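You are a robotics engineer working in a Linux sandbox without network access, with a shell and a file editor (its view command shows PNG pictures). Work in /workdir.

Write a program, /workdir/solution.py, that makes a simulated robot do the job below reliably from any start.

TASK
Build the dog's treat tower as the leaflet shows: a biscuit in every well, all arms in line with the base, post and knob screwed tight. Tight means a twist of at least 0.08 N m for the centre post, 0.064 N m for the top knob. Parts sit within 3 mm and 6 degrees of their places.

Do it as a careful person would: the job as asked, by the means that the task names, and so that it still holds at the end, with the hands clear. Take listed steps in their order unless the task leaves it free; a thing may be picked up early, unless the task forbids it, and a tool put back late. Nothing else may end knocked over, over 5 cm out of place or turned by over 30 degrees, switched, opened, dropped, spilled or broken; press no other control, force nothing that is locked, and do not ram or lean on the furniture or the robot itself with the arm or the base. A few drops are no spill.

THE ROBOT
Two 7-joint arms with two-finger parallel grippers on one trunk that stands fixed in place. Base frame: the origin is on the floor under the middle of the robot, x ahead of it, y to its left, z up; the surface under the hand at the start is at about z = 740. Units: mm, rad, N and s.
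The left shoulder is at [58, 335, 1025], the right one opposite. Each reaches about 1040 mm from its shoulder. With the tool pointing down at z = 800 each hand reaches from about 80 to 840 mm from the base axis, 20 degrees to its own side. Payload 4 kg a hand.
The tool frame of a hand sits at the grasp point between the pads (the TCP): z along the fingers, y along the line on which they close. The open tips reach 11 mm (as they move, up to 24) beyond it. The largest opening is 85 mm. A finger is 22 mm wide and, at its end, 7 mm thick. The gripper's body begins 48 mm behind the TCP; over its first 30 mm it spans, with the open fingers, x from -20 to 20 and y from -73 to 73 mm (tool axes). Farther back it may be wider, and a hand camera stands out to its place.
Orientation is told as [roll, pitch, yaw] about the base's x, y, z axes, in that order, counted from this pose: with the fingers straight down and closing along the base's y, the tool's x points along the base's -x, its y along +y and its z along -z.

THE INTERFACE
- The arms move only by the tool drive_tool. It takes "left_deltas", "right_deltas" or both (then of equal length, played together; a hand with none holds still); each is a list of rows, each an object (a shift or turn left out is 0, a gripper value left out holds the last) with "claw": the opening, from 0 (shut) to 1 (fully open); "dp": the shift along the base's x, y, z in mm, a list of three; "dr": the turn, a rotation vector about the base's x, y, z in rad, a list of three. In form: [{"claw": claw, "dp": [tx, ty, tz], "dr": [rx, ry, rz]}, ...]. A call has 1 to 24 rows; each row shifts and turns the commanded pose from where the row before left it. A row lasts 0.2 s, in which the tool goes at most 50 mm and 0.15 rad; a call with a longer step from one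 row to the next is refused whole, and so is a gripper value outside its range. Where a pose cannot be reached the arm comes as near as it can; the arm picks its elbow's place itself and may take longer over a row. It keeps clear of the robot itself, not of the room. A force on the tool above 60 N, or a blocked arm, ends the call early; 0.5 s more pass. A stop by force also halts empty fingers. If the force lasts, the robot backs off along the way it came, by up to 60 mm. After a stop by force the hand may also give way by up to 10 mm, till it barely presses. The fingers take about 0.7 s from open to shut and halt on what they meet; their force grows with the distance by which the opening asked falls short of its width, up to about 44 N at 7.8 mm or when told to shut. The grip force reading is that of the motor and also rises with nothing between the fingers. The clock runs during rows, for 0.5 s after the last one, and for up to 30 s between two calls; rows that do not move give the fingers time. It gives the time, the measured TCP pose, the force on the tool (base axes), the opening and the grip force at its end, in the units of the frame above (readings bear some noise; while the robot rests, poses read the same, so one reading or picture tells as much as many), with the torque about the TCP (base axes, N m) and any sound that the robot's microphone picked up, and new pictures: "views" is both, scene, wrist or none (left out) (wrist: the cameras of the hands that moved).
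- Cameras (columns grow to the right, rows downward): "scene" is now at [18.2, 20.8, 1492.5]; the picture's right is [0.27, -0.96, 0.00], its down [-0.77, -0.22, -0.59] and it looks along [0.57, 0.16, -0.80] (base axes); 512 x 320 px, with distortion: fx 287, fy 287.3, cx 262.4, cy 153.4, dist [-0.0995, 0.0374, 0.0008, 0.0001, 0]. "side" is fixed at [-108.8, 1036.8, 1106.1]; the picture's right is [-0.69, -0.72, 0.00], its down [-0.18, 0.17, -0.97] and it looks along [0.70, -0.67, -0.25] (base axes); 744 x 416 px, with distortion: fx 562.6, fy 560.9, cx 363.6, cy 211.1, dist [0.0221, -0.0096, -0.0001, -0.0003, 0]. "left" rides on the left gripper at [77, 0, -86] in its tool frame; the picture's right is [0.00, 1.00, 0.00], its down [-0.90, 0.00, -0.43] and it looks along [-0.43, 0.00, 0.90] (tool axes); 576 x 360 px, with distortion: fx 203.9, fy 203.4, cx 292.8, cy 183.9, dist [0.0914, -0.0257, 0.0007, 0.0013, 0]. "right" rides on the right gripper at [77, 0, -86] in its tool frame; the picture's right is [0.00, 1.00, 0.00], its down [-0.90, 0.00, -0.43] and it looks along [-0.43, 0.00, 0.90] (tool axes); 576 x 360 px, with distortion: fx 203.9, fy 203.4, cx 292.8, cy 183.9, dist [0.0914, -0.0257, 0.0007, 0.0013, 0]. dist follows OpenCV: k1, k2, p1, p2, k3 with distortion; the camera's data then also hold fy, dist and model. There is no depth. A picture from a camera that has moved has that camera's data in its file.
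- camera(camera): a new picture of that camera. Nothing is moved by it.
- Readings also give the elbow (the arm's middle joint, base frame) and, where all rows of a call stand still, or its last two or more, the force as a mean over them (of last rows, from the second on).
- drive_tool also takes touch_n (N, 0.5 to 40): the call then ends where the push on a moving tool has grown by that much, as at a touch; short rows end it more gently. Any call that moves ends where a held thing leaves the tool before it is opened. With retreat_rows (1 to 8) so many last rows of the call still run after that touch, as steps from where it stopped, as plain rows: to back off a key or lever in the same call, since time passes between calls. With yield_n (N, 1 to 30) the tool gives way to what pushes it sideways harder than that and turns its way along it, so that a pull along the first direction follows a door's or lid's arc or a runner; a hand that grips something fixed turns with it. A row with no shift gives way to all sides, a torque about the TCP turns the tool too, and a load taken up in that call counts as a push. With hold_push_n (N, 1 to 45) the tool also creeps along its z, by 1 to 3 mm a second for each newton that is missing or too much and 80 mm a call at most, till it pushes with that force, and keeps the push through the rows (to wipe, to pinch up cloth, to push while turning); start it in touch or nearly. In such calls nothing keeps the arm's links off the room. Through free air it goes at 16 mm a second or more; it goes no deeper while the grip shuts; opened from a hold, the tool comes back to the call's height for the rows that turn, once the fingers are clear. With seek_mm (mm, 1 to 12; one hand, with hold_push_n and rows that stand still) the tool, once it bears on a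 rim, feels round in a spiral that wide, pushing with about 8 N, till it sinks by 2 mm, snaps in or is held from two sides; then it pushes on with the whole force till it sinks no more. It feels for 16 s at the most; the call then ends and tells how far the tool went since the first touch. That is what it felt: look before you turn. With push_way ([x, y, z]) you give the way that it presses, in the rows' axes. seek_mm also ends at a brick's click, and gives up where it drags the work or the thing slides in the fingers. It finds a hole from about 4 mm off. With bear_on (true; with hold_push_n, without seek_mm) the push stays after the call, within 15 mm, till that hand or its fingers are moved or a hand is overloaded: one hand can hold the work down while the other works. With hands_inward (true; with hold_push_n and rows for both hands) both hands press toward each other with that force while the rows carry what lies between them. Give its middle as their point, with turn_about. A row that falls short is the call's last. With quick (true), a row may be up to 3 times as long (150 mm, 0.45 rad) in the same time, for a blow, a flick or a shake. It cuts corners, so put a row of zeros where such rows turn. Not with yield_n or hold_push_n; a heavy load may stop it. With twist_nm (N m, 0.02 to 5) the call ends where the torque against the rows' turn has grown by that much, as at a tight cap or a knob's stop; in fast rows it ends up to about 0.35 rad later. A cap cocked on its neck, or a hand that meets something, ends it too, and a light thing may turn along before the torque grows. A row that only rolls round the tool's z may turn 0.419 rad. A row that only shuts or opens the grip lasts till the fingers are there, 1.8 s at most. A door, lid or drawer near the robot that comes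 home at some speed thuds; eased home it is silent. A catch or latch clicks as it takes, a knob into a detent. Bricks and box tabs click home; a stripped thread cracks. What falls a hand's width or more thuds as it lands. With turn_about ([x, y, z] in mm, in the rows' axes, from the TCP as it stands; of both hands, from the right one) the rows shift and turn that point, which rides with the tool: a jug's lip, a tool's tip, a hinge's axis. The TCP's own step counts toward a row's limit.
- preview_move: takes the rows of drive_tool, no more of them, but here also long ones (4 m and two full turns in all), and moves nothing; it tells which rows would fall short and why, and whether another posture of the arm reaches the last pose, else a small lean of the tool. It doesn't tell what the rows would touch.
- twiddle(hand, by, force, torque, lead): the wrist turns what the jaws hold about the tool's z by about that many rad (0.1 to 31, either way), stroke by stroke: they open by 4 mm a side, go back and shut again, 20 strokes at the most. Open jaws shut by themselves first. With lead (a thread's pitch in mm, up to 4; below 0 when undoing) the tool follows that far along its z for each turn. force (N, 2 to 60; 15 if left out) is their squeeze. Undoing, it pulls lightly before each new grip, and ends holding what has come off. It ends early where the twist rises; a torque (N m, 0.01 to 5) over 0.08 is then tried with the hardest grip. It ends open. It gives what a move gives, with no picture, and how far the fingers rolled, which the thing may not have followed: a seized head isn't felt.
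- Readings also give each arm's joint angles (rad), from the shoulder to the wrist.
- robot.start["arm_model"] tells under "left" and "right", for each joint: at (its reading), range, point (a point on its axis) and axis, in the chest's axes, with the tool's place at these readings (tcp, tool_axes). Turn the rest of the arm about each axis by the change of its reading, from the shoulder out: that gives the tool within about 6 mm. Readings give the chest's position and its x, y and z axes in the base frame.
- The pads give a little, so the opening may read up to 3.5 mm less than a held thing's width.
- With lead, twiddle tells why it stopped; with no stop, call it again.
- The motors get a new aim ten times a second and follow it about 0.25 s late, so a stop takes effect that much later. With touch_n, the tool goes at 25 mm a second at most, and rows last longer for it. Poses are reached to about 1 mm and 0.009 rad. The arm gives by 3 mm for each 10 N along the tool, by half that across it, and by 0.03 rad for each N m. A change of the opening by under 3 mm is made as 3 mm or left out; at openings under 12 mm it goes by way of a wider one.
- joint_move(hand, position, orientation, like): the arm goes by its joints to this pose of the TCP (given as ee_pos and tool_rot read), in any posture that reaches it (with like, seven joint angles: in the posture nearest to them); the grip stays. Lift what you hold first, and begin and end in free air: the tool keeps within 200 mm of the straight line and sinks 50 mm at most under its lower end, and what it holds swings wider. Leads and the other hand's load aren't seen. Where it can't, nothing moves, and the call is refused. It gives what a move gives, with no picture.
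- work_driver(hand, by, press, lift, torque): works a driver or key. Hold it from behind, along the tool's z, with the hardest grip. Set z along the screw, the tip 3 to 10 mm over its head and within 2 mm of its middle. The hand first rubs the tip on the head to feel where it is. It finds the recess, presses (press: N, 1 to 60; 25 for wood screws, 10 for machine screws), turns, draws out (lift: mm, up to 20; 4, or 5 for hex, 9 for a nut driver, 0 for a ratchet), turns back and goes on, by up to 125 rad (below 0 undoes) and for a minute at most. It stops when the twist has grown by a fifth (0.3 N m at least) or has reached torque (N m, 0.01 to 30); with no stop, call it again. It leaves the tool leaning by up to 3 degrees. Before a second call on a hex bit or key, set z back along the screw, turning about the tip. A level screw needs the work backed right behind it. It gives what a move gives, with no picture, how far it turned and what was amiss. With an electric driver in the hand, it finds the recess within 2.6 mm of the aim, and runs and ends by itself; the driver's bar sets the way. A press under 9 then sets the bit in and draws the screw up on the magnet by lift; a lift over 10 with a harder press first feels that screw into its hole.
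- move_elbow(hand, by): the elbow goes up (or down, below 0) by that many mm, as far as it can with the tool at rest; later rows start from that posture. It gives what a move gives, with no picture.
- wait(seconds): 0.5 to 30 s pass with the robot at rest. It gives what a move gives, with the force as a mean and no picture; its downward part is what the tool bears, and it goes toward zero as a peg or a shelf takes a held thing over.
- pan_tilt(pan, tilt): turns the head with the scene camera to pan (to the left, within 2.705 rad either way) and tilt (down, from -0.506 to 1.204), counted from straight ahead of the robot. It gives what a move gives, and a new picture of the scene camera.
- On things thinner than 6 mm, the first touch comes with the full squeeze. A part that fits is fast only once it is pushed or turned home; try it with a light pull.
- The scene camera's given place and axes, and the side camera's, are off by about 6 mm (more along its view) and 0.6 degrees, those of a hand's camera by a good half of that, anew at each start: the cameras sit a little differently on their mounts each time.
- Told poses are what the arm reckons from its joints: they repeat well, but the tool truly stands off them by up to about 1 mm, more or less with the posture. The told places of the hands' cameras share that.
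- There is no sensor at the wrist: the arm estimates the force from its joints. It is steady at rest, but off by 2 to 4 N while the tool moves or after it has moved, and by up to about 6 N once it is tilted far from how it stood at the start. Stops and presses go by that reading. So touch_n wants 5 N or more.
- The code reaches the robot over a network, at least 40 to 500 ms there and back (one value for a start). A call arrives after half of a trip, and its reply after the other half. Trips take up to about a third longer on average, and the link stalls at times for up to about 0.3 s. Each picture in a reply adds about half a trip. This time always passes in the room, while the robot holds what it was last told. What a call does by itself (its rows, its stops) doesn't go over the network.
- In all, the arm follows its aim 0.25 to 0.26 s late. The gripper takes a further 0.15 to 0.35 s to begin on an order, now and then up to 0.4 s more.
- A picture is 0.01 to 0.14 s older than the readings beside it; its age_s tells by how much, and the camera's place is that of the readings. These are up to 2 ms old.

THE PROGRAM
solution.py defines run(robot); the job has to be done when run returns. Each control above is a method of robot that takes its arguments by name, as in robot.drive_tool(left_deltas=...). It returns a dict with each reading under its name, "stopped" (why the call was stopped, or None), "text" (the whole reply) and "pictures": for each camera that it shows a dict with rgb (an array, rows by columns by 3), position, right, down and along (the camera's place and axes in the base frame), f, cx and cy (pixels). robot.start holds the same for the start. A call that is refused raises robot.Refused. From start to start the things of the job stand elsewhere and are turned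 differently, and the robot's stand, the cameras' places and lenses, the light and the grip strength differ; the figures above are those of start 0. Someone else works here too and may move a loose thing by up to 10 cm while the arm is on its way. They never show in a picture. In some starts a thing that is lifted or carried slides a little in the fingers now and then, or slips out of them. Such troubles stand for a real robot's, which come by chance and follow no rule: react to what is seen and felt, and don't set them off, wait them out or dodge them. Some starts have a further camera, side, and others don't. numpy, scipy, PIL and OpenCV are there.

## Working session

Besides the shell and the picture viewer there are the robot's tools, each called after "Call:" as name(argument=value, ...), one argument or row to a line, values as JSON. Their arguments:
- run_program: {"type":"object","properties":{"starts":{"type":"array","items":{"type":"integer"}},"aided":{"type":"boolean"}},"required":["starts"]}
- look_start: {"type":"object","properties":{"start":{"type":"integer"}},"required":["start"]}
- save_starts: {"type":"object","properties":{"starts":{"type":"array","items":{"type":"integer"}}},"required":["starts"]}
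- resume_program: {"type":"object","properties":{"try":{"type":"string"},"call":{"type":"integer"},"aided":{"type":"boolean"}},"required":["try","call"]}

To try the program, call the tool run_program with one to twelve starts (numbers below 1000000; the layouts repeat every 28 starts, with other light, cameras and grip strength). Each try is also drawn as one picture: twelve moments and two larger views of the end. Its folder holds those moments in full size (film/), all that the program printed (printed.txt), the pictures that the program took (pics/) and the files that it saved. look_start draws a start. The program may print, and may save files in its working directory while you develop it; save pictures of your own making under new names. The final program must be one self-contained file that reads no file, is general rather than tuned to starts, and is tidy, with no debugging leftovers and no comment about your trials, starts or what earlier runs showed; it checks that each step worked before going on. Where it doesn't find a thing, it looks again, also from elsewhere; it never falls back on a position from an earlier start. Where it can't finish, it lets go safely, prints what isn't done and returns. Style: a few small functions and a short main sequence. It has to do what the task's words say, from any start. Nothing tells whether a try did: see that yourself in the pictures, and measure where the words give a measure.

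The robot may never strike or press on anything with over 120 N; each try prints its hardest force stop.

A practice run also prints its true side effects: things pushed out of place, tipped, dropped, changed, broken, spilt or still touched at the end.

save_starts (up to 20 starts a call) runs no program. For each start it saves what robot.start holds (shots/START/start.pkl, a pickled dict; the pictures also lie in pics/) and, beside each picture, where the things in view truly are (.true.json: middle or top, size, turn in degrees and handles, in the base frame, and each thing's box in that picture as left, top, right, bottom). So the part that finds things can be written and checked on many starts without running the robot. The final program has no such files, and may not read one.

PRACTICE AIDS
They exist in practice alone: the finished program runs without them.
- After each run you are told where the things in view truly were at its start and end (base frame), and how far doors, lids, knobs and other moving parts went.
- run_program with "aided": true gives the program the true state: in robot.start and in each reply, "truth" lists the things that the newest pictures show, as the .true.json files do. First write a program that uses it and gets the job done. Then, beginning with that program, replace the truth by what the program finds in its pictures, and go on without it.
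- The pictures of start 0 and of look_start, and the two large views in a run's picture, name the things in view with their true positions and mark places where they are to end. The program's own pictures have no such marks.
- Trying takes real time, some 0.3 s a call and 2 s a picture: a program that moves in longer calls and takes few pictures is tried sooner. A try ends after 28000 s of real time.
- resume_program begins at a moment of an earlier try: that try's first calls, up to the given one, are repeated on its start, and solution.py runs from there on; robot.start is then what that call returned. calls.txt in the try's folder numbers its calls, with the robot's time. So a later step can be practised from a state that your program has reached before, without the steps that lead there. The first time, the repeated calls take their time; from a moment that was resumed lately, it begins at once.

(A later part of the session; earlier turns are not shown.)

Call:
run_program(
  starts=[101,113,121,123,124,125,126,127,128,129,130,131],
  aided=true,
)

```text
start 101: the program ran to its end; ended at 843 s after 599 calls; force stops 0; side effects: none; picture: runs/033_start101/film.png
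truly, at the start (base frame, mm): puzzle base middle [616.0, 21.0, 755.0], turned -89.0 degrees; blue tier middle [616.0, 484.0, 750.0], turned -161.0 degrees; round biscuit middle [413.0, -196.0, 750.0], turned -82.0 degrees; round biscuit middle [420.0, -251.0, 750.0], turned -65.0 degrees; round biscuit middle [428.0, -307.0, 750.0], turned -48.0 degrees; yellow tier middle [464.0, 278.0, 750.0], turned -89.0 degrees; round biscuit middle [452.0, -190.0, 750.0], turned -42.0 degrees; round biscuit middle [460.0, -246.0, 750.0], turned -25.0 degrees; round biscuit middle [467.0, -301.0, 750.0], turned -8.0 degrees; red tier middle [688.0, 245.0, 750.0], turned -28.0 degrees; round biscuit middle [492.0, -185.0, 750.0], turned -2.0 degrees; round biscuit middle [499.0, -241.0, 750.0], turned 15.0 degrees; round biscuit middle [507.0, -296.0, 750.0], turned 32.0 degrees; green cover middle [685.0, -192.0, 746.0], turned -179.0 degrees; spacer ring middle [483.0, -396.0, 745.0], turned -131.0 degrees; centre post middle [644.0, -360.0, 795.0], turned -77.0 degrees
truly, at the end (base frame, mm): puzzle base middle [615.0, 19.0, 755.0], turned -96.0 degrees; blue tier middle [587.0, 7.0, 780.0], turned 144.0 degrees; round biscuit middle [569.0, 82.0, 801.0], turned -9.0 degrees; round biscuit middle [559.0, -32.0, 802.0], turned -25.0 degrees; round biscuit middle [559.0, -33.0, 822.0], turned -2.0 degrees; yellow tier middle [613.0, 19.0, 800.0], turned -96.0 degrees; round biscuit middle [662.0, 14.0, 801.0], turned -66.0 degrees; round biscuit middle [559.0, -33.0, 781.0], turned -1.0 degrees; round biscuit middle [569.0, 82.0, 821.0], turned 104.0 degrees; red tier middle [613.0, 19.0, 820.0], turned -96.0 degrees; round biscuit middle [569.0, 81.0, 781.0], turned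 103.0 degrees; round biscuit middle [664.0, 14.0, 781.0], turned 1.0 degrees; round biscuit middle [663.0, 14.0, 822.0], turned 0.0 degrees; green cover middle [614.0, 20.0, 836.0], turned -96.0 degrees; spacer ring middle [598.0, 21.0, 847.0], turned -71.0 degrees; centre post middle [597.0, 21.0, 813.0], turned -50.0 degrees
putting on the yellow tier: the yellow tier has left the fingers
putting on the biscuit: the fingers met something above the biscuit
The tower is built.

start 113: the program ran to its end; ended at 906 s after 621 calls; force stops 0; side effects: none; picture: runs/033_start113/film.png
truly, at the start (base frame, mm): puzzle base middle [716.0, -42.0, 755.0], turned -87.0 degrees; blue tier middle [730.0, 468.0, 750.0], turned -146.0 degrees; round biscuit middle [574.0, -215.0, 750.0], turned -99.0 degrees; round biscuit middle [565.0, -271.0, 750.0], turned -82.0 degrees; round biscuit middle [556.0, -326.0, 750.0], turned -65.0 degrees; yellow tier middle [564.0, 210.0, 750.0], turned 94.0 degrees; round biscuit middle [613.0, -222.0, 750.0], turned -59.0 degrees; round biscuit middle [604.0, -277.0, 750.0], turned -42.0 degrees; round biscuit middle [595.0, -332.0, 750.0], turned -25.0 degrees; red tier middle [761.0, 219.0, 750.0], turned 173.0 degrees; round biscuit middle [653.0, -228.0, 750.0], turned -19.0 degrees; round biscuit middle [644.0, -283.0, 750.0], turned -2.0 degrees; round biscuit middle [635.0, -339.0, 750.0], turned 15.0 degrees; green cover middle [792.0, -261.0, 746.0], turned -95.0 degrees; spacer ring middle [695.0, -464.0, 745.0], turned -146.0 degrees; centre post middle [782.0, -421.0, 795.0], turned -98.0 degrees
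truly, at the end (base frame, mm): puzzle base middle [625.0, -4.0, 755.0], turned -86.0 degrees; blue tier middle [600.0, -20.0, 780.0], turned 154.0 degrees; round biscuit middle [569.0, 50.0, 782.0], turned 22.0 degrees; round biscuit middle [675.0, 0.0, 802.0], turned -76.0 degrees; round biscuit middle [675.0, -1.0, 822.0], turned -60.0 degrees; yellow tier middle [598.0, 8.0, 800.0], turned 35.0 degrees; round biscuit middle [673.0, -1.0, 782.0], turned -67.0 degrees; round biscuit middle [569.0, 50.0, 802.0], turned 91.0 degrees; round biscuit middle [568.0, 50.0, 822.0], turned 115.0 degrees; red tier middle [600.0, -20.0, 820.0], turned 155.0 degrees; round biscuit middle [579.0, -64.0, 782.0], turned 32.0 degrees; round biscuit middle [580.0, -65.0, 802.0], turned 54.0 degrees; round biscuit middle [579.0, -65.0, 822.0], turned 70.0 degrees; green cover middle [624.0, -4.0, 836.0], turned -85.0 degrees; spacer ring middle [607.0, -5.0, 847.0], turned -107.0 degrees; centre post middle [607.0, -5.0, 813.0], turned -65.0 degrees
putting on the biscuit: the fingers have not got the biscuit
The tower is built.

start 121: the program ran to its end; ended at 892 s after 606 calls; force stops 0; side effects: none; picture: runs/033_start121/film.png
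truly, at the start (base frame, mm): puzzle base middle [743.0, 126.0, 755.0], turned 179.0 degrees; blue tier middle [592.0, 590.0, 750.0], turned 43.0 degrees; round biscuit middle [521.0, -57.0, 750.0], turned -83.0 degrees; round biscuit middle [528.0, -113.0, 750.0], turned -66.0 degrees; round biscuit middle [535.0, -169.0, 750.0], turned -49.0 degrees; yellow tier middle [566.0, 330.0, 750.0], turned -83.0 degrees; round biscuit middle [561.0, -52.0, 750.0], turned -43.0 degrees; round biscuit middle [568.0, -108.0, 750.0], turned -26.0 degrees; round biscuit middle [574.0, -164.0, 750.0], turned -9.0 degrees; red tier middle [783.0, 343.0, 750.0], turned -174.0 degrees; round biscuit middle [600.0, -47.0, 750.0], turned -3.0 degrees; round biscuit middle [607.0, -103.0, 750.0], turned 14.0 degrees; round biscuit middle [614.0, -159.0, 750.0], turned 31.0 degrees; green cover middle [786.0, -127.0, 746.0], turned -70.0 degrees; spacer ring middle [846.0, -281.0, 745.0], turned 104.0 degrees; centre post middle [704.0, -295.0, 795.0], turned -96.0 degrees
truly, at the end (base frame, mm): puzzle base middle [571.0, 89.0, 755.0], turned 157.0 degrees; blue tier middle [594.0, 108.0, 780.0], turned -83.0 degrees; round biscuit middle [645.0, 114.0, 801.0], turned -107.0 degrees; round biscuit middle [554.0, 46.0, 801.0], turned -47.0 degrees; round biscuit middle [553.0, 47.0, 821.0], turned -34.0 degrees; yellow tier middle [595.0, 108.0, 800.0], turned -83.0 degrees; round biscuit middle [553.0, 47.0, 781.0], turned -6.0 degrees; round biscuit middle [539.0, 159.0, 801.0], turned 76.0 degrees; round biscuit middle [537.0, 159.0, 821.0], turned 99.0 degrees; red tier middle [571.0, 90.0, 820.0], turned 157.0 degrees; round biscuit middle [644.0, 115.0, 781.0], turned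 -3.0 degrees; round biscuit middle [537.0, 161.0, 781.0], turned 131.0 degrees; round biscuit middle [643.0, 114.0, 822.0], turned 18.0 degrees; green cover middle [568.0, 119.0, 836.0], turned 37.0 degrees; spacer ring middle [578.0, 105.0, 847.0], turned 137.0 degrees; centre post middle [578.0, 106.0, 813.0], turned -62.0 degrees
putting on the yellow tier: the yellow tier has left the fingers
The tower is built.

start 123: the program ran to its end; ended at 888 s after 597 calls; force stops 0; side effects: none; picture: runs/033_start123/film.png
truly, at the start (base frame, mm): puzzle base middle [591.0, 157.0, 755.0], turned -76.0 degrees; blue tier middle [696.0, 645.0, 750.0], turned -152.0 degrees; round biscuit middle [480.0, -19.0, 750.0], turned -90.0 degrees; round biscuit middle [480.0, -75.0, 750.0], turned -73.0 degrees; round biscuit middle [480.0, -131.0, 750.0], turned -56.0 degrees; yellow tier middle [528.0, 412.0, 750.0], turned -89.0 degrees; round biscuit middle [520.0, -19.0, 750.0], turned -50.0 degrees; round biscuit middle [520.0, -75.0, 750.0], turned -33.0 degrees; round biscuit middle [520.0, -131.0, 750.0], turned -16.0 degrees; red tier middle [739.0, 402.0, 750.0], turned -27.0 degrees; round biscuit middle [560.0, -19.0, 750.0], turned -10.0 degrees; round biscuit middle [560.0, -75.0, 750.0], turned 7.0 degrees; round biscuit middle [560.0, -131.0, 750.0], turned 24.0 degrees; green cover middle [696.0, -58.0, 746.0], turned 1.0 degrees; spacer ring middle [543.0, -266.0, 745.0], turned 129.0 degrees; centre post middle [820.0, -225.0, 795.0], turned -118.0 degrees
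truly, at the end (base frame, mm): puzzle base middle [532.0, 125.0, 755.0], turned -112.0 degrees; blue tier middle [503.0, 122.0, 780.0], turned 128.0 degrees; round biscuit middle [464.0, 92.0, 782.0], turned -101.0 degrees; round biscuit middle [464.0, 93.0, 802.0], turned -63.0 degrees; round biscuit middle [465.0, 93.0, 822.0], turned -40.0 degrees; yellow tier middle [502.0, 122.0, 800.0], turned 128.0 degrees; round biscuit middle [505.0, 199.0, 782.0], turned 41.0 degrees; round biscuit middle [505.0, 198.0, 802.0], turned 43.0 degrees; round biscuit middle [504.0, 200.0, 822.0], turned 62.0 degrees; red tier middle [531.0, 126.0, 820.0], turned -112.0 degrees; round biscuit middle [578.0, 108.0, 782.0], turned -63.0 degrees; round biscuit middle [576.0, 109.0, 802.0], turned -33.0 degrees; round biscuit middle [576.0, 108.0, 822.0], turned -11.0 degrees; green cover middle [514.0, 148.0, 836.0], turned 8.0 degrees; spacer ring middle [516.0, 132.0, 847.0], turned 161.0 degrees; centre post middle [516.0, 132.0, 813.0], turned -90.0 degrees
putting on the red tier: the red tier is not where it was
The tower is built.

start 124: the program ran to its end; ended at 597 s after 404 calls; force stops 0; side effects: none; picture: runs/033_start124/film.png
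truly, at the start (base frame, mm): puzzle base middle [542.0, 0.0, 755.0], turned 142.0 degrees; blue tier middle [770.0, 421.0, 750.0], turned -159.0 degrees; round biscuit middle [475.0, -233.0, 750.0], turned -80.0 degrees; round biscuit middle [485.0, -288.0, 750.0], turned -63.0 degrees; round biscuit middle [495.0, -343.0, 750.0], turned -46.0 degrees; yellow tier middle [500.0, 336.0, 750.0], turned -7.0 degrees; round biscuit middle [514.0, -226.0, 750.0], turned -40.0 degrees; round biscuit middle [524.0, -281.0, 750.0], turned -23.0 degrees; round biscuit middle [534.0, -336.0, 750.0], turned -6.0 degrees; red tier middle [775.0, 200.0, 750.0], turned -83.0 degrees; round biscuit middle [554.0, -218.0, 750.0], turned 0.0 degrees; round biscuit middle [564.0, -273.0, 750.0], turned 17.0 degrees; round biscuit middle [574.0, -329.0, 750.0], turned 34.0 degrees; green cover middle [749.0, -253.0, 746.0], turned 104.0 degrees; spacer ring middle [896.0, -293.0, 745.0], turned 69.0 degrees; centre post middle [668.0, -455.0, 795.0], turned -90.0 degrees
truly, at the end (base frame, mm): puzzle base middle [538.0, 1.0, 755.0], turned 136.0 degrees; blue tier middle [539.0, 3.0, 780.0], turned 136.0 degrees; round biscuit middle [616.0, -3.0, 782.0], turned -109.0 degrees; round biscuit middle [615.0, -2.0, 802.0], turned -84.0 degrees; round biscuit middle [495.0, -343.0, 750.0], turned -46.0 degrees; yellow tier middle [566.0, 10.0, 800.0], turned -104.0 degrees; round biscuit middle [505.0, -32.0, 782.0], turned -10.0 degrees; round biscuit middle [505.0, -33.0, 802.0], turned 30.0 degrees; round biscuit middle [534.0, -336.0, 750.0], turned -6.0 degrees; red tier middle [775.0, 200.0, 750.0], turned -83.0 degrees; round biscuit middle [532.0, 79.0, 782.0], turned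 104.0 degrees; round biscuit middle [532.0, 79.0, 802.0], turned 96.0 degrees; round biscuit middle [574.0, -329.0, 750.0], turned 34.0 degrees; green cover middle [749.0, -253.0, 746.0], turned 104.0 degrees; spacer ring middle [896.0, -293.0, 745.0], turned 69.0 degrees; centre post middle [551.0, 14.0, 813.0], turned -52.0 degrees
putting on the red tier: the left hand does not get to [731. 234. 920.]
putting on the red tier: the left hand does not get to [731. 234. 920.]
putting on the red tier: the left hand does not get to [731. 234. 920.]
putting on the red tier: the left hand does not get to [731. 234. 920.]
putting on the red tier: the left hand does not get to [731. 234. 920.]
putting on the red tier: the left hand does not get to [731. 234. 920.]
Not done: putting on the red tier, and the steps after it.

start 125: the program ran to its end; ended at 890 s after 612 calls; force stops 0; side effects: none; picture: runs/033_start125/film.png
truly, at the start (base frame, mm): puzzle base middle [703.0, 130.0, 755.0], turned -90.0 degrees; blue tier middle [662.0, 603.0, 750.0], turned -100.0 degrees; round biscuit middle [544.0, -75.0, 750.0], turned -75.0 degrees; round biscuit middle [559.0, -129.0, 750.0], turned -58.0 degrees; round biscuit middle [574.0, -183.0, 750.0], turned -41.0 degrees; yellow tier middle [555.0, 368.0, 750.0], turned -89.0 degrees; round biscuit middle [583.0, -65.0, 750.0], turned -35.0 degrees; round biscuit middle [598.0, -119.0, 750.0], turned -18.0 degrees; round biscuit middle [612.0, -173.0, 750.0], turned -1.0 degrees; red tier middle [793.0, 363.0, 750.0], turned -47.0 degrees; round biscuit middle [622.0, -54.0, 750.0], turned 5.0 degrees; round biscuit middle [636.0, -108.0, 750.0], turned 22.0 degrees; round biscuit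 middle [651.0, -162.0, 750.0], turned 39.0 degrees; green cover middle [809.0, -96.0, 746.0], turned 102.0 degrees; spacer ring middle [772.0, -244.0, 745.0], turned -101.0 degrees; centre post middle [867.0, -269.0, 795.0], turned -108.0 degrees
truly, at the end (base frame, mm): puzzle base middle [578.0, 75.0, 755.0], turned -108.0 degrees; blue tier middle [549.0, 70.0, 780.0], turned 132.0 degrees; round biscuit middle [626.0, 60.0, 802.0], turned -118.0 degrees; round biscuit middle [548.0, 146.0, 802.0], turned 11.0 degrees; round biscuit middle [626.0, 61.0, 822.0], turned -118.0 degrees; yellow tier middle [550.0, 69.0, 800.0], turned 133.0 degrees; round biscuit middle [547.0, 146.0, 782.0], turned 72.0 degrees; round biscuit middle [547.0, 145.0, 822.0], turned 158.0 degrees; round biscuit middle [514.0, 36.0, 802.0], turned 4.0 degrees; red tier middle [578.0, 76.0, 820.0], turned -107.0 degrees; round biscuit middle [514.0, 36.0, 782.0], turned 31.0 degrees; round biscuit middle [626.0, 60.0, 782.0], turned -17.0 degrees; round biscuit middle [514.0, 36.0, 822.0], turned 72.0 degrees; green cover middle [550.0, 69.0, 836.0], turned 133.0 degrees; spacer ring middle [561.0, 80.0, 847.0], turned -68.0 degrees; centre post middle [561.0, 81.0, 813.0], turned -85.0 degrees
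setting up the base: the pictures of the base do not agree
The tower is built.

start 126: the program ran to its end; ended at 859 s after 611 calls; force stops 0; side effects: none; picture: runs/033_start126/film.png
truly, at the start (base frame, mm): puzzle base middle [618.0, 118.0, 755.0], turned -138.0 degrees; blue tier middle [741.0, 592.0, 750.0], turned -54.0 degrees; round biscuit middle [565.0, -81.0, 750.0], turned -88.0 degrees; round biscuit middle [567.0, -137.0, 750.0], turned -71.0 degrees; round biscuit middle [569.0, -193.0, 750.0], turned -54.0 degrees; yellow tier middle [626.0, 373.0, 750.0], turned -86.0 degrees; round biscuit middle [605.0, -79.0, 750.0], turned -48.0 degrees; round biscuit middle [607.0, -135.0, 750.0], turned -31.0 degrees; round biscuit middle [609.0, -191.0, 750.0], turned -14.0 degrees; red tier middle [858.0, 308.0, 750.0], turned 98.0 degrees; round biscuit middle [645.0, -78.0, 750.0], turned -8.0 degrees; round biscuit middle [647.0, -134.0, 750.0], turned 9.0 degrees; round biscuit middle [649.0, -190.0, 750.0], turned 26.0 degrees; green cover middle [815.0, -117.0, 746.0], turned 176.0 degrees; spacer ring middle [657.0, -296.0, 745.0], turned 101.0 degrees; centre post middle [752.0, -308.0, 795.0], turned -92.0 degrees
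truly, at the end (base frame, mm): puzzle base middle [610.0, 73.0, 755.0], turned -172.0 degrees; blue tier middle [620.0, 102.0, 780.0], turned -51.0 degrees; round biscuit middle [546.0, 116.0, 782.0], turned -122.0 degrees; round biscuit middle [618.0, 27.0, 802.0], turned -2.0 degrees; round biscuit middle [660.0, 134.0, 822.0], turned -31.0 degrees; yellow tier middle [621.0, 101.0, 800.0], turned -51.0 degrees; round biscuit middle [659.0, 133.0, 782.0], turned -19.0 degrees; round biscuit middle [547.0, 115.0, 802.0], turned -56.0 degrees; round biscuit middle [547.0, 114.0, 822.0], turned -54.0 degrees; red tier middle [592.0, 97.0, 820.0], turned 69.0 degrees; round biscuit middle [659.0, 133.0, 802.0], turned -29.0 degrees; round biscuit middle [617.0, 28.0, 782.0], turned 101.0 degrees; round biscuit middle [617.0, 26.0, 822.0], turned 109.0 degrees; green cover middle [610.0, 75.0, 836.0], turned -171.0 degrees; spacer ring middle [607.0, 91.0, 847.0], turned 131.0 degrees; centre post middle [607.0, 91.0, 813.0], turned -66.0 degrees
putting on the biscuit: the biscuit is not where it was
The tower is built.

start 127: the program ran to its end; ended at 998 s after 584 calls; force stops 0; side effects: none; picture: runs/033_start127/film.png
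truly, at the start (base frame, mm): puzzle base middle [639.0, 169.0, 755.0], turned -88.0 degrees; blue tier middle [633.0, 667.0, 750.0], turned -51.0 degrees; round biscuit middle [528.0, -23.0, 750.0], turned -93.0 degrees; round biscuit middle [526.0, -79.0, 750.0], turned -76.0 degrees; round biscuit middle [523.0, -135.0, 750.0], turned -59.0 degrees; yellow tier middle [571.0, 450.0, 750.0], turned -90.0 degrees; round biscuit middle [568.0, -25.0, 750.0], turned -53.0 degrees; round biscuit middle [566.0, -81.0, 750.0], turned -36.0 degrees; round biscuit middle [563.0, -137.0, 750.0], turned -19.0 degrees; red tier middle [776.0, 424.0, 750.0], turned -30.0 degrees; round biscuit middle [608.0, -27.0, 750.0], turned -13.0 degrees; round biscuit middle [606.0, -83.0, 750.0], turned 4.0 degrees; round biscuit middle [603.0, -139.0, 750.0], turned 21.0 degrees; green cover middle [798.0, -36.0, 746.0], turned 178.0 degrees; spacer ring middle [668.0, -258.0, 745.0], turned -145.0 degrees; centre post middle [758.0, -185.0, 795.0], turned -127.0 degrees
truly, at the end (base frame, mm): puzzle base middle [582.0, 146.0, 755.0], turned -93.0 degrees; blue tier middle [580.0, 146.0, 780.0], turned -93.0 degrees; round biscuit middle [533.0, 206.0, 782.0], turned -6.0 degrees; round biscuit middle [534.0, 206.0, 802.0], turned 17.0 degrees; round biscuit middle [533.0, 206.0, 822.0], turned 24.0 degrees; yellow tier middle [555.0, 133.0, 800.0], turned 147.0 degrees; round biscuit middle [631.0, 143.0, 782.0], turned -60.0 degrees; round biscuit middle [630.0, 144.0, 802.0], turned -58.0 degrees; round biscuit middle [632.0, 144.0, 822.0], turned -35.0 degrees; red tier middle [581.0, 147.0, 820.0], turned -92.0 degrees; round biscuit middle [528.0, 91.0, 782.0],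 turned 16.0 degrees; round biscuit middle [528.0, 92.0, 802.0], turned 38.0 degrees; round biscuit middle [530.0, 92.0, 822.0], turned 60.0 degrees; green cover middle [581.0, 147.0, 836.0], turned -92.0 degrees; spacer ring middle [564.0, 147.0, 847.0], turned -122.0 degrees; centre post middle [564.0, 147.0, 813.0], turned -103.0 degrees
The tower is built.

start 128: the program ran to its end; ended at 891 s after 579 calls; force stops 0; side effects: none; picture: runs/033_start128/film.png
truly, at the start (base frame, mm): puzzle base middle [683.0, 111.0, 755.0], turned -90.0 degrees; blue tier middle [699.0, 622.0, 750.0], turned -56.0 degrees; round biscuit middle [526.0, -80.0, 750.0], turned -110.0 degrees; round biscuit middle [507.0, -133.0, 750.0], turned -93.0 degrees; round biscuit middle [488.0, -185.0, 750.0], turned -76.0 degrees; yellow tier middle [520.0, 373.0, 750.0], turned -95.0 degrees; round biscuit middle [564.0, -94.0, 750.0], turned -70.0 degrees; round biscuit middle [545.0, -146.0, 750.0], turned -53.0 degrees; round biscuit middle [525.0, -199.0, 750.0], turned -36.0 degrees; red tier middle [726.0, 373.0, 750.0], turned -73.0 degrees; round biscuit middle [601.0, -107.0, 750.0], turned -30.0 degrees; round biscuit middle [582.0, -160.0, 750.0], turned -13.0 degrees; round biscuit middle [563.0, -213.0, 750.0], turned 4.0 degrees; green cover middle [761.0, -143.0, 746.0], turned -178.0 degrees; spacer ring middle [472.0, -322.0, 745.0], turned -11.0 degrees; centre post middle [756.0, -298.0, 795.0], turned -102.0 degrees
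truly, at the end (base frame, mm): puzzle base middle [549.0, 109.0, 755.0], turned -94.0 degrees; blue tier middle [548.0, 109.0, 780.0], turned -94.0 degrees; round biscuit middle [599.0, 105.0, 782.0], turned -121.0 degrees; round biscuit middle [598.0, 106.0, 802.0], turned -100.0 degrees; round biscuit middle [495.0, 56.0, 802.0], turned -24.0 degrees; yellow tier middle [522.0, 97.0, 800.0], turned 146.0 degrees; round biscuit middle [495.0, 55.0, 782.0], turned -42.0 degrees; round biscuit middle [501.0, 172.0, 802.0], turned 78.0 degrees; round biscuit middle [496.0, 56.0, 822.0], turned 0.0 degrees; red tier middle [548.0, 109.0, 820.0], turned -94.0 degrees; round biscuit middle [503.0, 170.0, 782.0], turned 82.0 degrees; round biscuit middle [502.0, 170.0, 822.0], turned 81.0 degrees; round biscuit middle [598.0, 106.0, 822.0], turned 7.0 degrees; green cover middle [547.0, 110.0, 836.0], turned -94.0 degrees; spacer ring middle [531.0, 110.0, 847.0], turned 62.0 degrees; centre post middle [531.0, 110.0, 813.0], turned -71.0 degrees
The tower is built.

start 129: the program ran to its end; ended at 926 s after 582 calls; force stops 0; side effects: none; picture: runs/033_start129/film.png
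truly, at the start (base frame, mm): puzzle base middle [616.0, 21.0, 755.0], turned -89.0 degrees; blue tier middle [616.0, 484.0, 750.0], turned -161.0 degrees; round biscuit middle [413.0, -196.0, 750.0], turned -82.0 degrees; round biscuit middle [420.0, -251.0, 750.0], turned -65.0 degrees; round biscuit middle [428.0, -307.0, 750.0], turned -48.0 degrees; yellow tier middle [464.0, 278.0, 750.0], turned -89.0 degrees; round biscuit middle [452.0, -190.0, 750.0], turned -42.0 degrees; round biscuit middle [460.0, -246.0, 750.0], turned -25.0 degrees; round biscuit middle [467.0, -301.0, 750.0], turned -8.0 degrees; red tier middle [688.0, 245.0, 750.0], turned -28.0 degrees; round biscuit middle [492.0, -185.0, 750.0], turned -2.0 degrees; round biscuit middle [499.0, -241.0, 750.0], turned 15.0 degrees; round biscuit middle [507.0, -296.0, 750.0], turned 32.0 degrees; green cover middle [685.0, -192.0, 746.0], turned -179.0 degrees; spacer ring middle [483.0, -396.0, 745.0], turned -131.0 degrees; centre post middle [644.0, -360.0, 795.0], turned -77.0 degrees
truly, at the end (base frame, mm): puzzle base middle [616.0, 20.0, 755.0], turned -93.0 degrees; blue tier middle [589.0, 7.0, 780.0], turned 148.0 degrees; round biscuit middle [663.0, 19.0, 802.0], turned -118.0 degrees; round biscuit middle [566.0, 81.0, 801.0], turned 16.0 degrees; round biscuit middle [562.0, -33.0, 822.0], turned 2.0 degrees; yellow tier middle [614.0, 21.0, 800.0], turned -92.0 degrees; round biscuit middle [567.0, 81.0, 781.0], turned 57.0 degrees; round biscuit middle [563.0, -34.0, 802.0], turned 30.0 degrees; round biscuit middle [566.0, 80.0, 822.0], turned 107.0 degrees; red tier middle [614.0, 20.0, 820.0], turned -92.0 degrees; round biscuit middle [664.0, 18.0, 781.0], turned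 0.0 degrees; round biscuit middle [563.0, -34.0, 781.0], turned 62.0 degrees; round biscuit middle [664.0, 18.0, 822.0], turned 27.0 degrees; green cover middle [614.0, 20.0, 836.0], turned -92.0 degrees; spacer ring middle [598.0, 21.0, 847.0], turned -65.0 degrees; centre post middle [598.0, 21.0, 813.0], turned -44.0 degrees
The tower is built.

start 130: the program ran to its end; ended at 959 s after 681 calls; force stops 0; side effects: none; picture: runs/033_start130/film.png
truly, at the start (base frame, mm): puzzle base middle [668.0, 22.0, 755.0], turned -94.0 degrees; blue tier middle [680.0, 497.0, 750.0], turned -27.0 degrees; round biscuit middle [544.0, -159.0, 750.0], turned -94.0 degrees; round biscuit middle [540.0, -215.0, 750.0], turned -77.0 degrees; round biscuit middle [536.0, -271.0, 750.0], turned -60.0 degrees; yellow tier middle [542.0, 264.0, 750.0], turned 159.0 degrees; round biscuit middle [584.0, -162.0, 750.0], turned -54.0 degrees; round biscuit middle [579.0, -218.0, 750.0], turned -37.0 degrees; round biscuit middle [575.0, -274.0, 750.0], turned -20.0 degrees; red tier middle [782.0, 269.0, 750.0], turned -23.0 degrees; round biscuit middle [623.0, -165.0, 750.0], turned -14.0 degrees; round biscuit middle [619.0, -221.0, 750.0], turned 3.0 degrees; round biscuit middle [615.0, -277.0, 750.0], turned 20.0 degrees; green cover middle [806.0, -193.0, 746.0], turned -99.0 degrees; spacer ring middle [680.0, -419.0, 745.0], turned -145.0 degrees; centre post middle [810.0, -358.0, 795.0], turned -99.0 degrees
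truly, at the end (base frame, mm): puzzle base middle [610.0, 17.0, 755.0], turned -96.0 degrees; blue tier middle [608.0, 18.0, 780.0], turned -95.0 degrees; round biscuit middle [563.0, 80.0, 782.0], turned -32.0 degrees; round biscuit middle [563.0, 79.0, 802.0], turned 24.0 degrees; round biscuit middle [563.0, 81.0, 822.0], turned -30.0 degrees; yellow tier middle [582.0, 6.0, 800.0], turned 145.0 degrees; round biscuit middle [659.0, 14.0, 782.0], turned -79.0 degrees; round biscuit middle [659.0, 13.0, 802.0], turned -56.0 degrees; round biscuit middle [658.0, 15.0, 822.0], turned -16.0 degrees; red tier middle [608.0, 18.0, 820.0], turned -95.0 degrees; round biscuit middle [555.0, -33.0, 782.0], turned 37.0 degrees; round biscuit middle [555.0, -35.0, 802.0], turned 43.0 degrees; round biscuit middle [554.0, -33.0, 822.0], turned 59.0 degrees; green cover middle [609.0, 18.0, 836.0], turned -95.0 degrees; spacer ring middle [592.0, 19.0, 847.0], turned -106.0 degrees; centre post middle [592.0, 19.0, 813.0], turned -68.0 degrees
putting on the top knob: no top knob is to be seen
The tower is built.

start 131: the program ran to its end; ended at 902 s after 602 calls; force stops 0; side effects: none; picture: runs/033_start131/film.png
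truly, at the start (base frame, mm): puzzle base middle [653.0, 180.0, 755.0], turned -90.0 degrees; blue tier middle [744.0, 625.0, 750.0], turned 1.0 degrees; round biscuit middle [497.0, -10.0, 750.0], turned -95.0 degrees; round biscuit middle [492.0, -66.0, 750.0], turned -78.0 degrees; round biscuit middle [487.0, -121.0, 750.0], turned -61.0 degrees; yellow tier middle [531.0, 448.0, 750.0], turned -87.0 degrees; round biscuit middle [537.0, -13.0, 750.0], turned -55.0 degrees; round biscuit middle [532.0, -69.0, 750.0], turned -38.0 degrees; round biscuit middle [527.0, -125.0, 750.0], turned -21.0 degrees; red tier middle [755.0, 393.0, 750.0], turned -23.0 degrees; round biscuit middle [576.0, -17.0, 750.0], turned -15.0 degrees; round biscuit middle [571.0, -73.0, 750.0], turned 2.0 degrees; round biscuit middle [567.0, -128.0, 750.0], turned 19.0 degrees; green cover middle [736.0, -26.0, 746.0], turned -6.0 degrees; spacer ring middle [423.0, -218.0, 745.0], turned -149.0 degrees; centre post middle [674.0, -185.0, 795.0], turned -107.0 degrees
truly, at the end (base frame, mm): puzzle base middle [553.0, 131.0, 755.0], turned -124.0 degrees; blue tier middle [539.0, 158.0, 780.0], turned -3.0 degrees; round biscuit middle [480.0, 112.0, 782.0], turned -120.0 degrees; round biscuit middle [481.0, 112.0, 802.0], turned -81.0 degrees; round biscuit middle [480.0, 113.0, 822.0], turned -58.0 degrees; yellow tier middle [552.0, 132.0, 800.0], turned -123.0 degrees; round biscuit middle [542.0, 209.0, 782.0], turned 21.0 degrees; round biscuit middle [541.0, 209.0, 802.0], turned 44.0 degrees; round biscuit middle [541.0, 209.0, 822.0], turned 53.0 degrees; red tier middle [539.0, 158.0, 820.0], turned -3.0 degrees; round biscuit middle [594.0, 104.0, 782.0], turned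 -89.0 degrees; round biscuit middle [594.0, 104.0, 802.0], turned -58.0 degrees; round biscuit middle [595.0, 104.0, 822.0], turned -21.0 degrees; green cover middle [538.0, 158.0, 836.0], turned -3.0 degrees; spacer ring middle [538.0, 141.0, 847.0], turned -171.0 degrees; centre post middle [538.0, 141.0, 813.0], turned -83.0 degrees
putting on the yellow tier: the yellow tier has left the fingers
The tower is built.
```

```bash
cd /workdir && python3 dev/rep.py 033 && grep -n -A40 '===== putting on the red' runs/033_start124/log.txt | head -70
```

```text
033_start101 bisc [1.4, 0.9, 0.9, 0.7, 0.9, 1.4, 1.2, 1.3, 0.3] yaw [0.0, 0.0, 0.0, 0.0]
   rubs [0, 0, 0, 0, 0] sights 5 feels 2 short ['0.3 0.029', '0.49 0.05']
    [223 327] stop stopped in row 3 (left hand): the held thing left the tool; the commanded pose is now the  [424.8 316. 920.1] [ 0.5 -0.3 0. ] 2.3
    [223 327] LOST [425. 316. 920.] stopped in row 3 (left hand): the held thing left the tool; the commanded pose is now the measured one 
    [223 327] TROUBLE the yellow tier has left the fingers
    [246 355] ODD [('yellow tier', [577.0, 92.0, 902.0], 4)]
    [295 415] TROUBLE the fingers met something above the biscuit
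033_start113 bisc [1.2, 2.2, 2.2, 0.5, 1.2, 2.2, 1.0, 2.0, 1.1] yaw [0.0, 1.0, 1.0, 1.0]
   rubs [0, 0, 0, 0, 0] sights 5 feels 2 short ['0.19 0.021', '0.33 0.034']
    [200 308] TROUBLE the fingers have not got the biscuit
033_start121 bisc [1.5, 2.0, 2.1, 2.1, 0.9, 1.4, 1.3, 2.8, 0.6] yaw [0.0, 0.0, 0.0, 0.0]
   rubs [0, 0, 0, 0, 0] sights 5 feels 2 short ['0.16 0.025', '0.54 0.034']
    [243 368] stop stopped in row 3 (left hand): the held thing left the tool; the commanded pose is now the  [522.5 363.1 800.9] [ 1.3 -0.3 -0.7] 43.5
    [243 368] LOST [523. 363. 801.] stopped in row 3 (left hand): the held thing left the tool; the commanded pose is now the measured one 
    [243 368] TROUBLE the yellow tier has left the fingers
033_start123 bisc [0.8, 1.8, 2.2, 2.3, 1.7, 3.7, 1.4, 2.0, 1.2] yaw [0.0, 0.0, 0.0, 0.0]
   rubs [0, 0, 0, 0, 1] sights 5 feels 2 short ['0.13 0.059', '0.4 0.051']
    [342 507] TROUBLE the red tier is not where it was
033_start124 bisc [1.6, 0.2, 309.7, 1.5, 0.5, 303.9, 1.7, 1.7, 303.5] yaw [0.0, 0.0, 21.0, -32.0]
   rubs [0, 0] sights 2 feels 1 short ['0.2 0.041']
    [223 357] WOUND with load [-0.274 0.257 -0.592 2.154 -2.463 -0.593 1.929]
    [320 491] TROUBLE the left hand does not get to [731. 234. 920.]
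033_start125 bisc [2.3, 1.0, 2.4, 0.7, 0.4, 2.2, 2.2, 2.3, 2.2] yaw [0.0, 1.0, 1.0, 1.0]
   rubs [0, 0, 0, 0, 0] sights 5 feels 2 short ['0.27 0.086', '0.38 0.057']
    [18 32] TROUBLE the pictures of the base do not agree
    [162 255] ODD [('blue tier', [528.0, 147.0, 903.0], 4)]
033_start126 bisc [0.4, 2.1, 2.6, 1.5, 1.1, 1.9, 1.5, 2.5, 0.7] yaw [1.0, 1.0, 1.0, 1.0]
   rubs [0, 0, 0, 0, 0] sights 5 feels 2 short ['0.16 0.014', '0.4 0.071']
    [192 288] TROUBLE the biscuit is not where it was
033_start127 bisc [1.1, 0.2, 1.1, 1.2, 0.5, 2.1, 0.6, 0.4, 2.0] yaw [0.0, 0.0, 1.0, 1.0]
   rubs [0, 0, 0, 0, 0] sights 5 feels 2 short ['0.19 0.036', '0.45 0.048']
033_start128 bisc [2.2, 1.2, 1.1, 1.0, 2.8, 2.0, 1.1, 0.6, 1.2] yaw [0.0, 0.0, 0.0, 0.0]
   rubs [0, 0, 1, 0, 0] sights 5 feels 2 short ['0.19 0.045', '0.37 0.067']
033_start129 bisc [1.7, 2.4, 1.4, 1.6, 1.0, 2.1, 0.5, 1.0, 0.5] yaw [1.0, 1.0, 1.0, 1.0]
   rubs [0, 0, 0, 1, 0] sights 5 feels 2 short ['0.18 0.012', '0.49 0.033']
033_start130 bisc [2.3, 2.2, 2.8, 2.4, 1.6, 3.0, 2.3, 1.8, 1.6] yaw [1.0, 1.0, 1.0, 1.0]
   rubs [0, 0, 0, 0, 2] sights 5 feels 18 short ['0.09 0.027', '0.37 0.027']
    [568 754] TROUBLE no top knob is to be seen
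033_start131 bisc [1.3, 2.3, 1.6, 2.2, 2.7, 2.7, 1.3, 1.3, 2.2] yaw [1.0, 1.0, 1.0, 1.0]
   rubs [0, 0, 0, 0, 0] sights 5 feels 2 short ['0.2 0.054', '0.37 0.044']
    [245 378] stop stopped in row 3 (left hand): the held thing left the tool; the commanded pose is now the  [493.3 407.1 799.8] [-0.4 -0.2 0. ] 37.1
    [245 378] LOST [493. 407. 800.] stopped in row 3 (left hand): the held thing left the tool; the commanded pose is now the measured one 
    [245 378] TROUBLE the yellow tier has left the fingers
113:[311 480] ===== putting on the red tier
114-[316 486] grasp red tier [758. 199. 740.] [-4.38 2.22 0.35]
115-[320 491] TROUBLE the left hand does not get to [731. 234. 920.]
116-[324 495] tower 243 [-0.4 1.2] 0.001 T[-1.0, 1.2, 0.0] 0.1 0
117-[324 495] straighten yellow tier 0.98 57 -0.0 T[-1.2, 0.2, 0.0] 0.1 0
118-[327 499] tower 93 [ 0.3 -0.5] 0.01 T[-0.7, 0.8, 0.0] 0.6 0
119-[327 499] seen red tier 0.0 [0. 0.] -0.0 T[-208.8, -183.3, 70.0] -20.4 0
120-[329 501] tower 104 [-0.5 0.2] -0.008 T[-1.2, 0.9, 0.0] 0.2 0
121-[329 501] seen red tier 0.0 [0. 0.] 0.0 T[-209.3, -183.1, 70.0] -20.8 0
122-[332 504] grasp red tier [758. 199. 740.] [-4.38 2.22 0.35]
123-[336 510] TROUBLE the left hand does not get to [731. 234. 920.]
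124-[340 515] tower 248 [ 0.5 -0.1] -0.003 T[-0.7, 0.8, 0.0] 0.1 0
125-[340 515] straighten yellow tier 0.98 54 0.0 T[-0.7, -0.0, 0.0] -0.0 0
126-[343 519] tower 93 [-0.4 -0.1] 0.005 T[-1.1, 0.7, 0.0] 0.4 0
127-[343 519] seen red tier 0.0 [0. 0.] 0.0 T[-209.2, -183.4, 70.0] -20.6 0
128-[345 522] tower 98 [ 0.1 -0. ] -0.003 T[-1.0, 0.7, 0.0] 0.2 0
129-[345 522] seen red tier 0.0 [0. 0.] -0.0 T[-209.1, -183.4, 70.0] -20.8 0
130-[348 525] grasp red tier [758. 199. 740.] [-4.38 2.22 0.35]
131-[352 531] TROUBLE the left hand does not get to [731. 234. 920.]
132-[356 535] tower 253 [0.1 0.8] -0.002 T[-0.9, 1.4, 0.0] 0.1 0
133-[356 535] straighten yellow tier 0.99 63 -0.0 T[-0.7, 0.5, 0.0] 0.1 0
134-[359 539] tower 102 [ 0.3 -0.4] 0.004 T[-0.6, 1.1, 0.0] 0.3 0
135-[359 539] seen red tier 0.0 [0. 0.] 0.0 T[-208.8, -183.0, 70.0] -20.7 0
136-[361 542] tower 95 [-0.4 -0.5] 0.001 T[-1.0, 0.6, 0.0] 0.3 0
137-[361 542] seen red tier 0.0 [0. 0.] 0.0 T[-209.1, -183.4, 70.0] -20.7 0
138-[364 545] grasp red tier [758. 199. 740.] [-4.38 2.22 0.35]
139-[368 550] TROUBLE the left hand does not get to [731. 234. 920.]
140-[372 554] tower 245 [-0.  0.5] -0.004 T[-1.0, 1.1, 0.0] 0.1 0
141-[372 554] straighten yellow tier 0.97 59 -0.0 T[-0.9, -0.1, 0.0] 0.1 0
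142-[375 558] tower 93 [-0.5 -0.3] 0.011 T[-1.6, 0.8, 0.0] 0.7 0
143-[375 558] seen red tier 0.0 [0. 0.] 0.0 T[-209.7, -183.3, 70.0] -20.3 0
144-[377 561] tower 97 [ 0.5 -0.2] -0.009 T[-1.0, 0.5, 0.0] 0.3 0
145-[377 561] seen red tier 0.0 [0. 0.] -0.0 T[-209.2, -183.5, 70.0] -20.7 0
146-[380 565] grasp red tier [758. 199. 740.] [-4.38 2.22 0.35]
147-[384 571] TROUBLE the left hand does not get to [731. 234. 920.]
148-[388 575] tower 244 [0.3 0.7] -0.004 T[-0.8, 1.2, 0.0] 0.0 0
149-[388 575] straighten yellow tier 0.98 50 -0.0 T[-0.9, 0.0, 0.0] -0.0 0
150-[391 579] tower 95 [-0.5 -0.7] 0.011 T[-1.3, 0.5, 0.0] 0.7 0
151-[391 579] seen red tier 0.0 [0. 0.] 0.0 T[-209.4, -183.5, 70.0] -20.3 0
152-[393 582] tower 104 [0.1 0.3] -0.01 T[-1.2, 0.8, 0.0] 0.1 0
153-[393 582] seen red tier 0.0 [0. 0.] 0.0 T[-209.3, -183.2, 70.0] -20.9 0
```

```bash
cd /workdir && head -20 runs/033_start125/log.txt | cut -c1-220; echo; grep -n -A25 '===== putting on the top knob' runs/033_start130/log.txt | cut -c1-220; cat dev/pic.py
```

```text
[2 6] ===== setting up the base
[18 32] calib [-0.179 3.397 -0.092 0.   0.   0.004 -1.408 0.781 -3.235 -0.005 -0.001 -0.004 0.027] 0.36 rms 0.32
[18 32] TROUBLE the pictures of the base do not agree
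[35 56] calib [ 3.292 -0.931 0.   0.   0.  -0.001 -1.991 0.817 -2.247 -0.004 -0.  -0.  -0.198] 0.97 rms 0.39
[38 60] slide [641. 199. 740.] (array([ -80., -120.,  0.]), 0)
[38 60] grasp base [641. 199. 740.] [-3.16 2.  0.35]
[42 64] hover base 0.97 [-0.3 0.  0. ] T[0.9, -0.2, 0.0] 0.4 0 -0.29
[46 70] grip 71.9 37.9 [0.2 0.9 0.1]
[50 81] ===== measuring the base
[65 104] calib [-4.414 -2.221 -0.074 0.   0.  -0.001 3.136 -1.325 3.075 0.001 0.004 0.002 -0.157] 0.97 rms 0.39
[65 104] ===== putting on the centre post
[73 112] grasp centre post [ 867. -269. 744.] [-4.4 -3.06 0.4 ]
[77 116] hover centre post 0.91 [-0.6 -0.5 0. ] T[-0.7, -0.5, 0.0] 0 0.04
[81 122] grip 16.1 38.1 [-0.1 -0.1 0.1]
[85 127] load centre post 0.35 [ 0.15 -0.05 0.13 0.  0.  0.  0.01] T[-0.6, -0.8, -1.7] 0
[85 127] tower 187 [-0.6 -0. ] 0.0 T[-0.4, -0.5, 0.0] 0.0 0
[88 132] rim -1.7
[90 133] load centre post 0.35 [-0.  -0.14 0.  0.  0.  0.  0.01] T[-0.8, -0.5, 0.9] 0
[94 137] feel [0.6 0.5] -2.9 [-2.1 -0.3 0.4]
[99 143] tower 191 [ 0.5 -0. ] -0.001 T[0.0, -0.5, 0.0] -0.0 0

203:[551 728] ===== putting on the top knob
204-[568 754] TROUBLE no top knob is to be seen
205-[572 759] tower 336 [ 0.9 -0.8] -0.004 T[0.5, -1.5, 0.0] 0.5 0
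206-[572 759] seen top knob 0.0 [0. 0.] -0.0 
207-[574 762] tower 338 [-0.3 -0.9] 0.0 T[0.2, -2.5, 0.0] 0.6 0
208-[574 762] seen top knob 0.0 [0. 0.] -0.0 
209-[591 783] grasp top knob [ 511. -402. 740.] [-4.8 -3.29 0. ]
210-[595 788] propped top knob 0.55 0.58 [ 510.9 -402.4 738.8] [0. 0. 1.] 
211-[595 788] hover top knob 0.55 [0.9 0. 0. ]  0.1
212-[600 794] grip 42.1 26.9 [-0.4 0.2 -0.1]
213-[604 801] load top knob 0.55 [ 0.38 0.14 -0.95 0.  0.  0.  -0.09] 
214-[604 801] tower 309 [-0.1 0.5] 0.005 T[0.1, -1.9, 0.0] 0.8 0
215-[607 807] rim -1.4
216-[609 808] load top knob 0.46 [-0.64 0.13 0.  0.  0.  0.  -0.02] 
217-[613 813] feel [ 0.4 -0. ] -2.7 [-2.5 -0.4 4.7]
218-[618 818] tower 323 [0.4 0.3] -0.005 T[0.5, -0.6, 0.0] 0.6 0
219-[618 818] seen top knob 0.62 [ 0.8 -1.3] 0.0 
220-[620 821] tower 323 [-0.7 -0.8] 0.001 T[-0.2, -1.4, 0.0] 0.6 0
221-[620 821] seen top knob 0.83 [-0.4 -1.4] -0.0 
222-[621 824] ===== tightening the top knob
223-[624 829] tower 301 [1. 2.] -0.005 T[0.8, 0.5, 0.0] 0.4 0
224-[666 939] tower 533 [-0.1 -0.6] 0.002 T[0.7, -0.1, 0.0] 0.5 0
225-[670 944] tower 397 [ 0.4 -0.3] -0.005 T[1.1, -0.4, 0.0] 0.2 0
226-[672 946] tower 397 [0.1 0.1] -0.0 T[1.2, -0.3, 0.0] 0.2 0
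227-[674 948] tower 400 [-0.1 -0.1] -0.006 T[0.2, -0.4, 0.0] -0.1 0
228-[676 949] tower 382 [ 0.4 -0.6] -0.022 T[0.5, -0.6, 0.0] 0.6 0
import sys,glob
def pics(run):
    d=glob.glob(f'runs/{run}')[0]
    calls=[int(l.split()[0]) for l in open(d+'/calls.txt') if l.split()[-1]=='camera']
    fs=sorted((f for f in glob.glob(d+'/pics/*.png') if not f.split('/')[-1].startswith('000')),key=lambda f:int(f.split('/')[-1].split('_')[0]))
    return dict(zip(calls,fs))
if __name__=='__main__':
    m=pics(sys.argv[1]); print(*[m[int(c)] for c in sys.argv[2:]])
```

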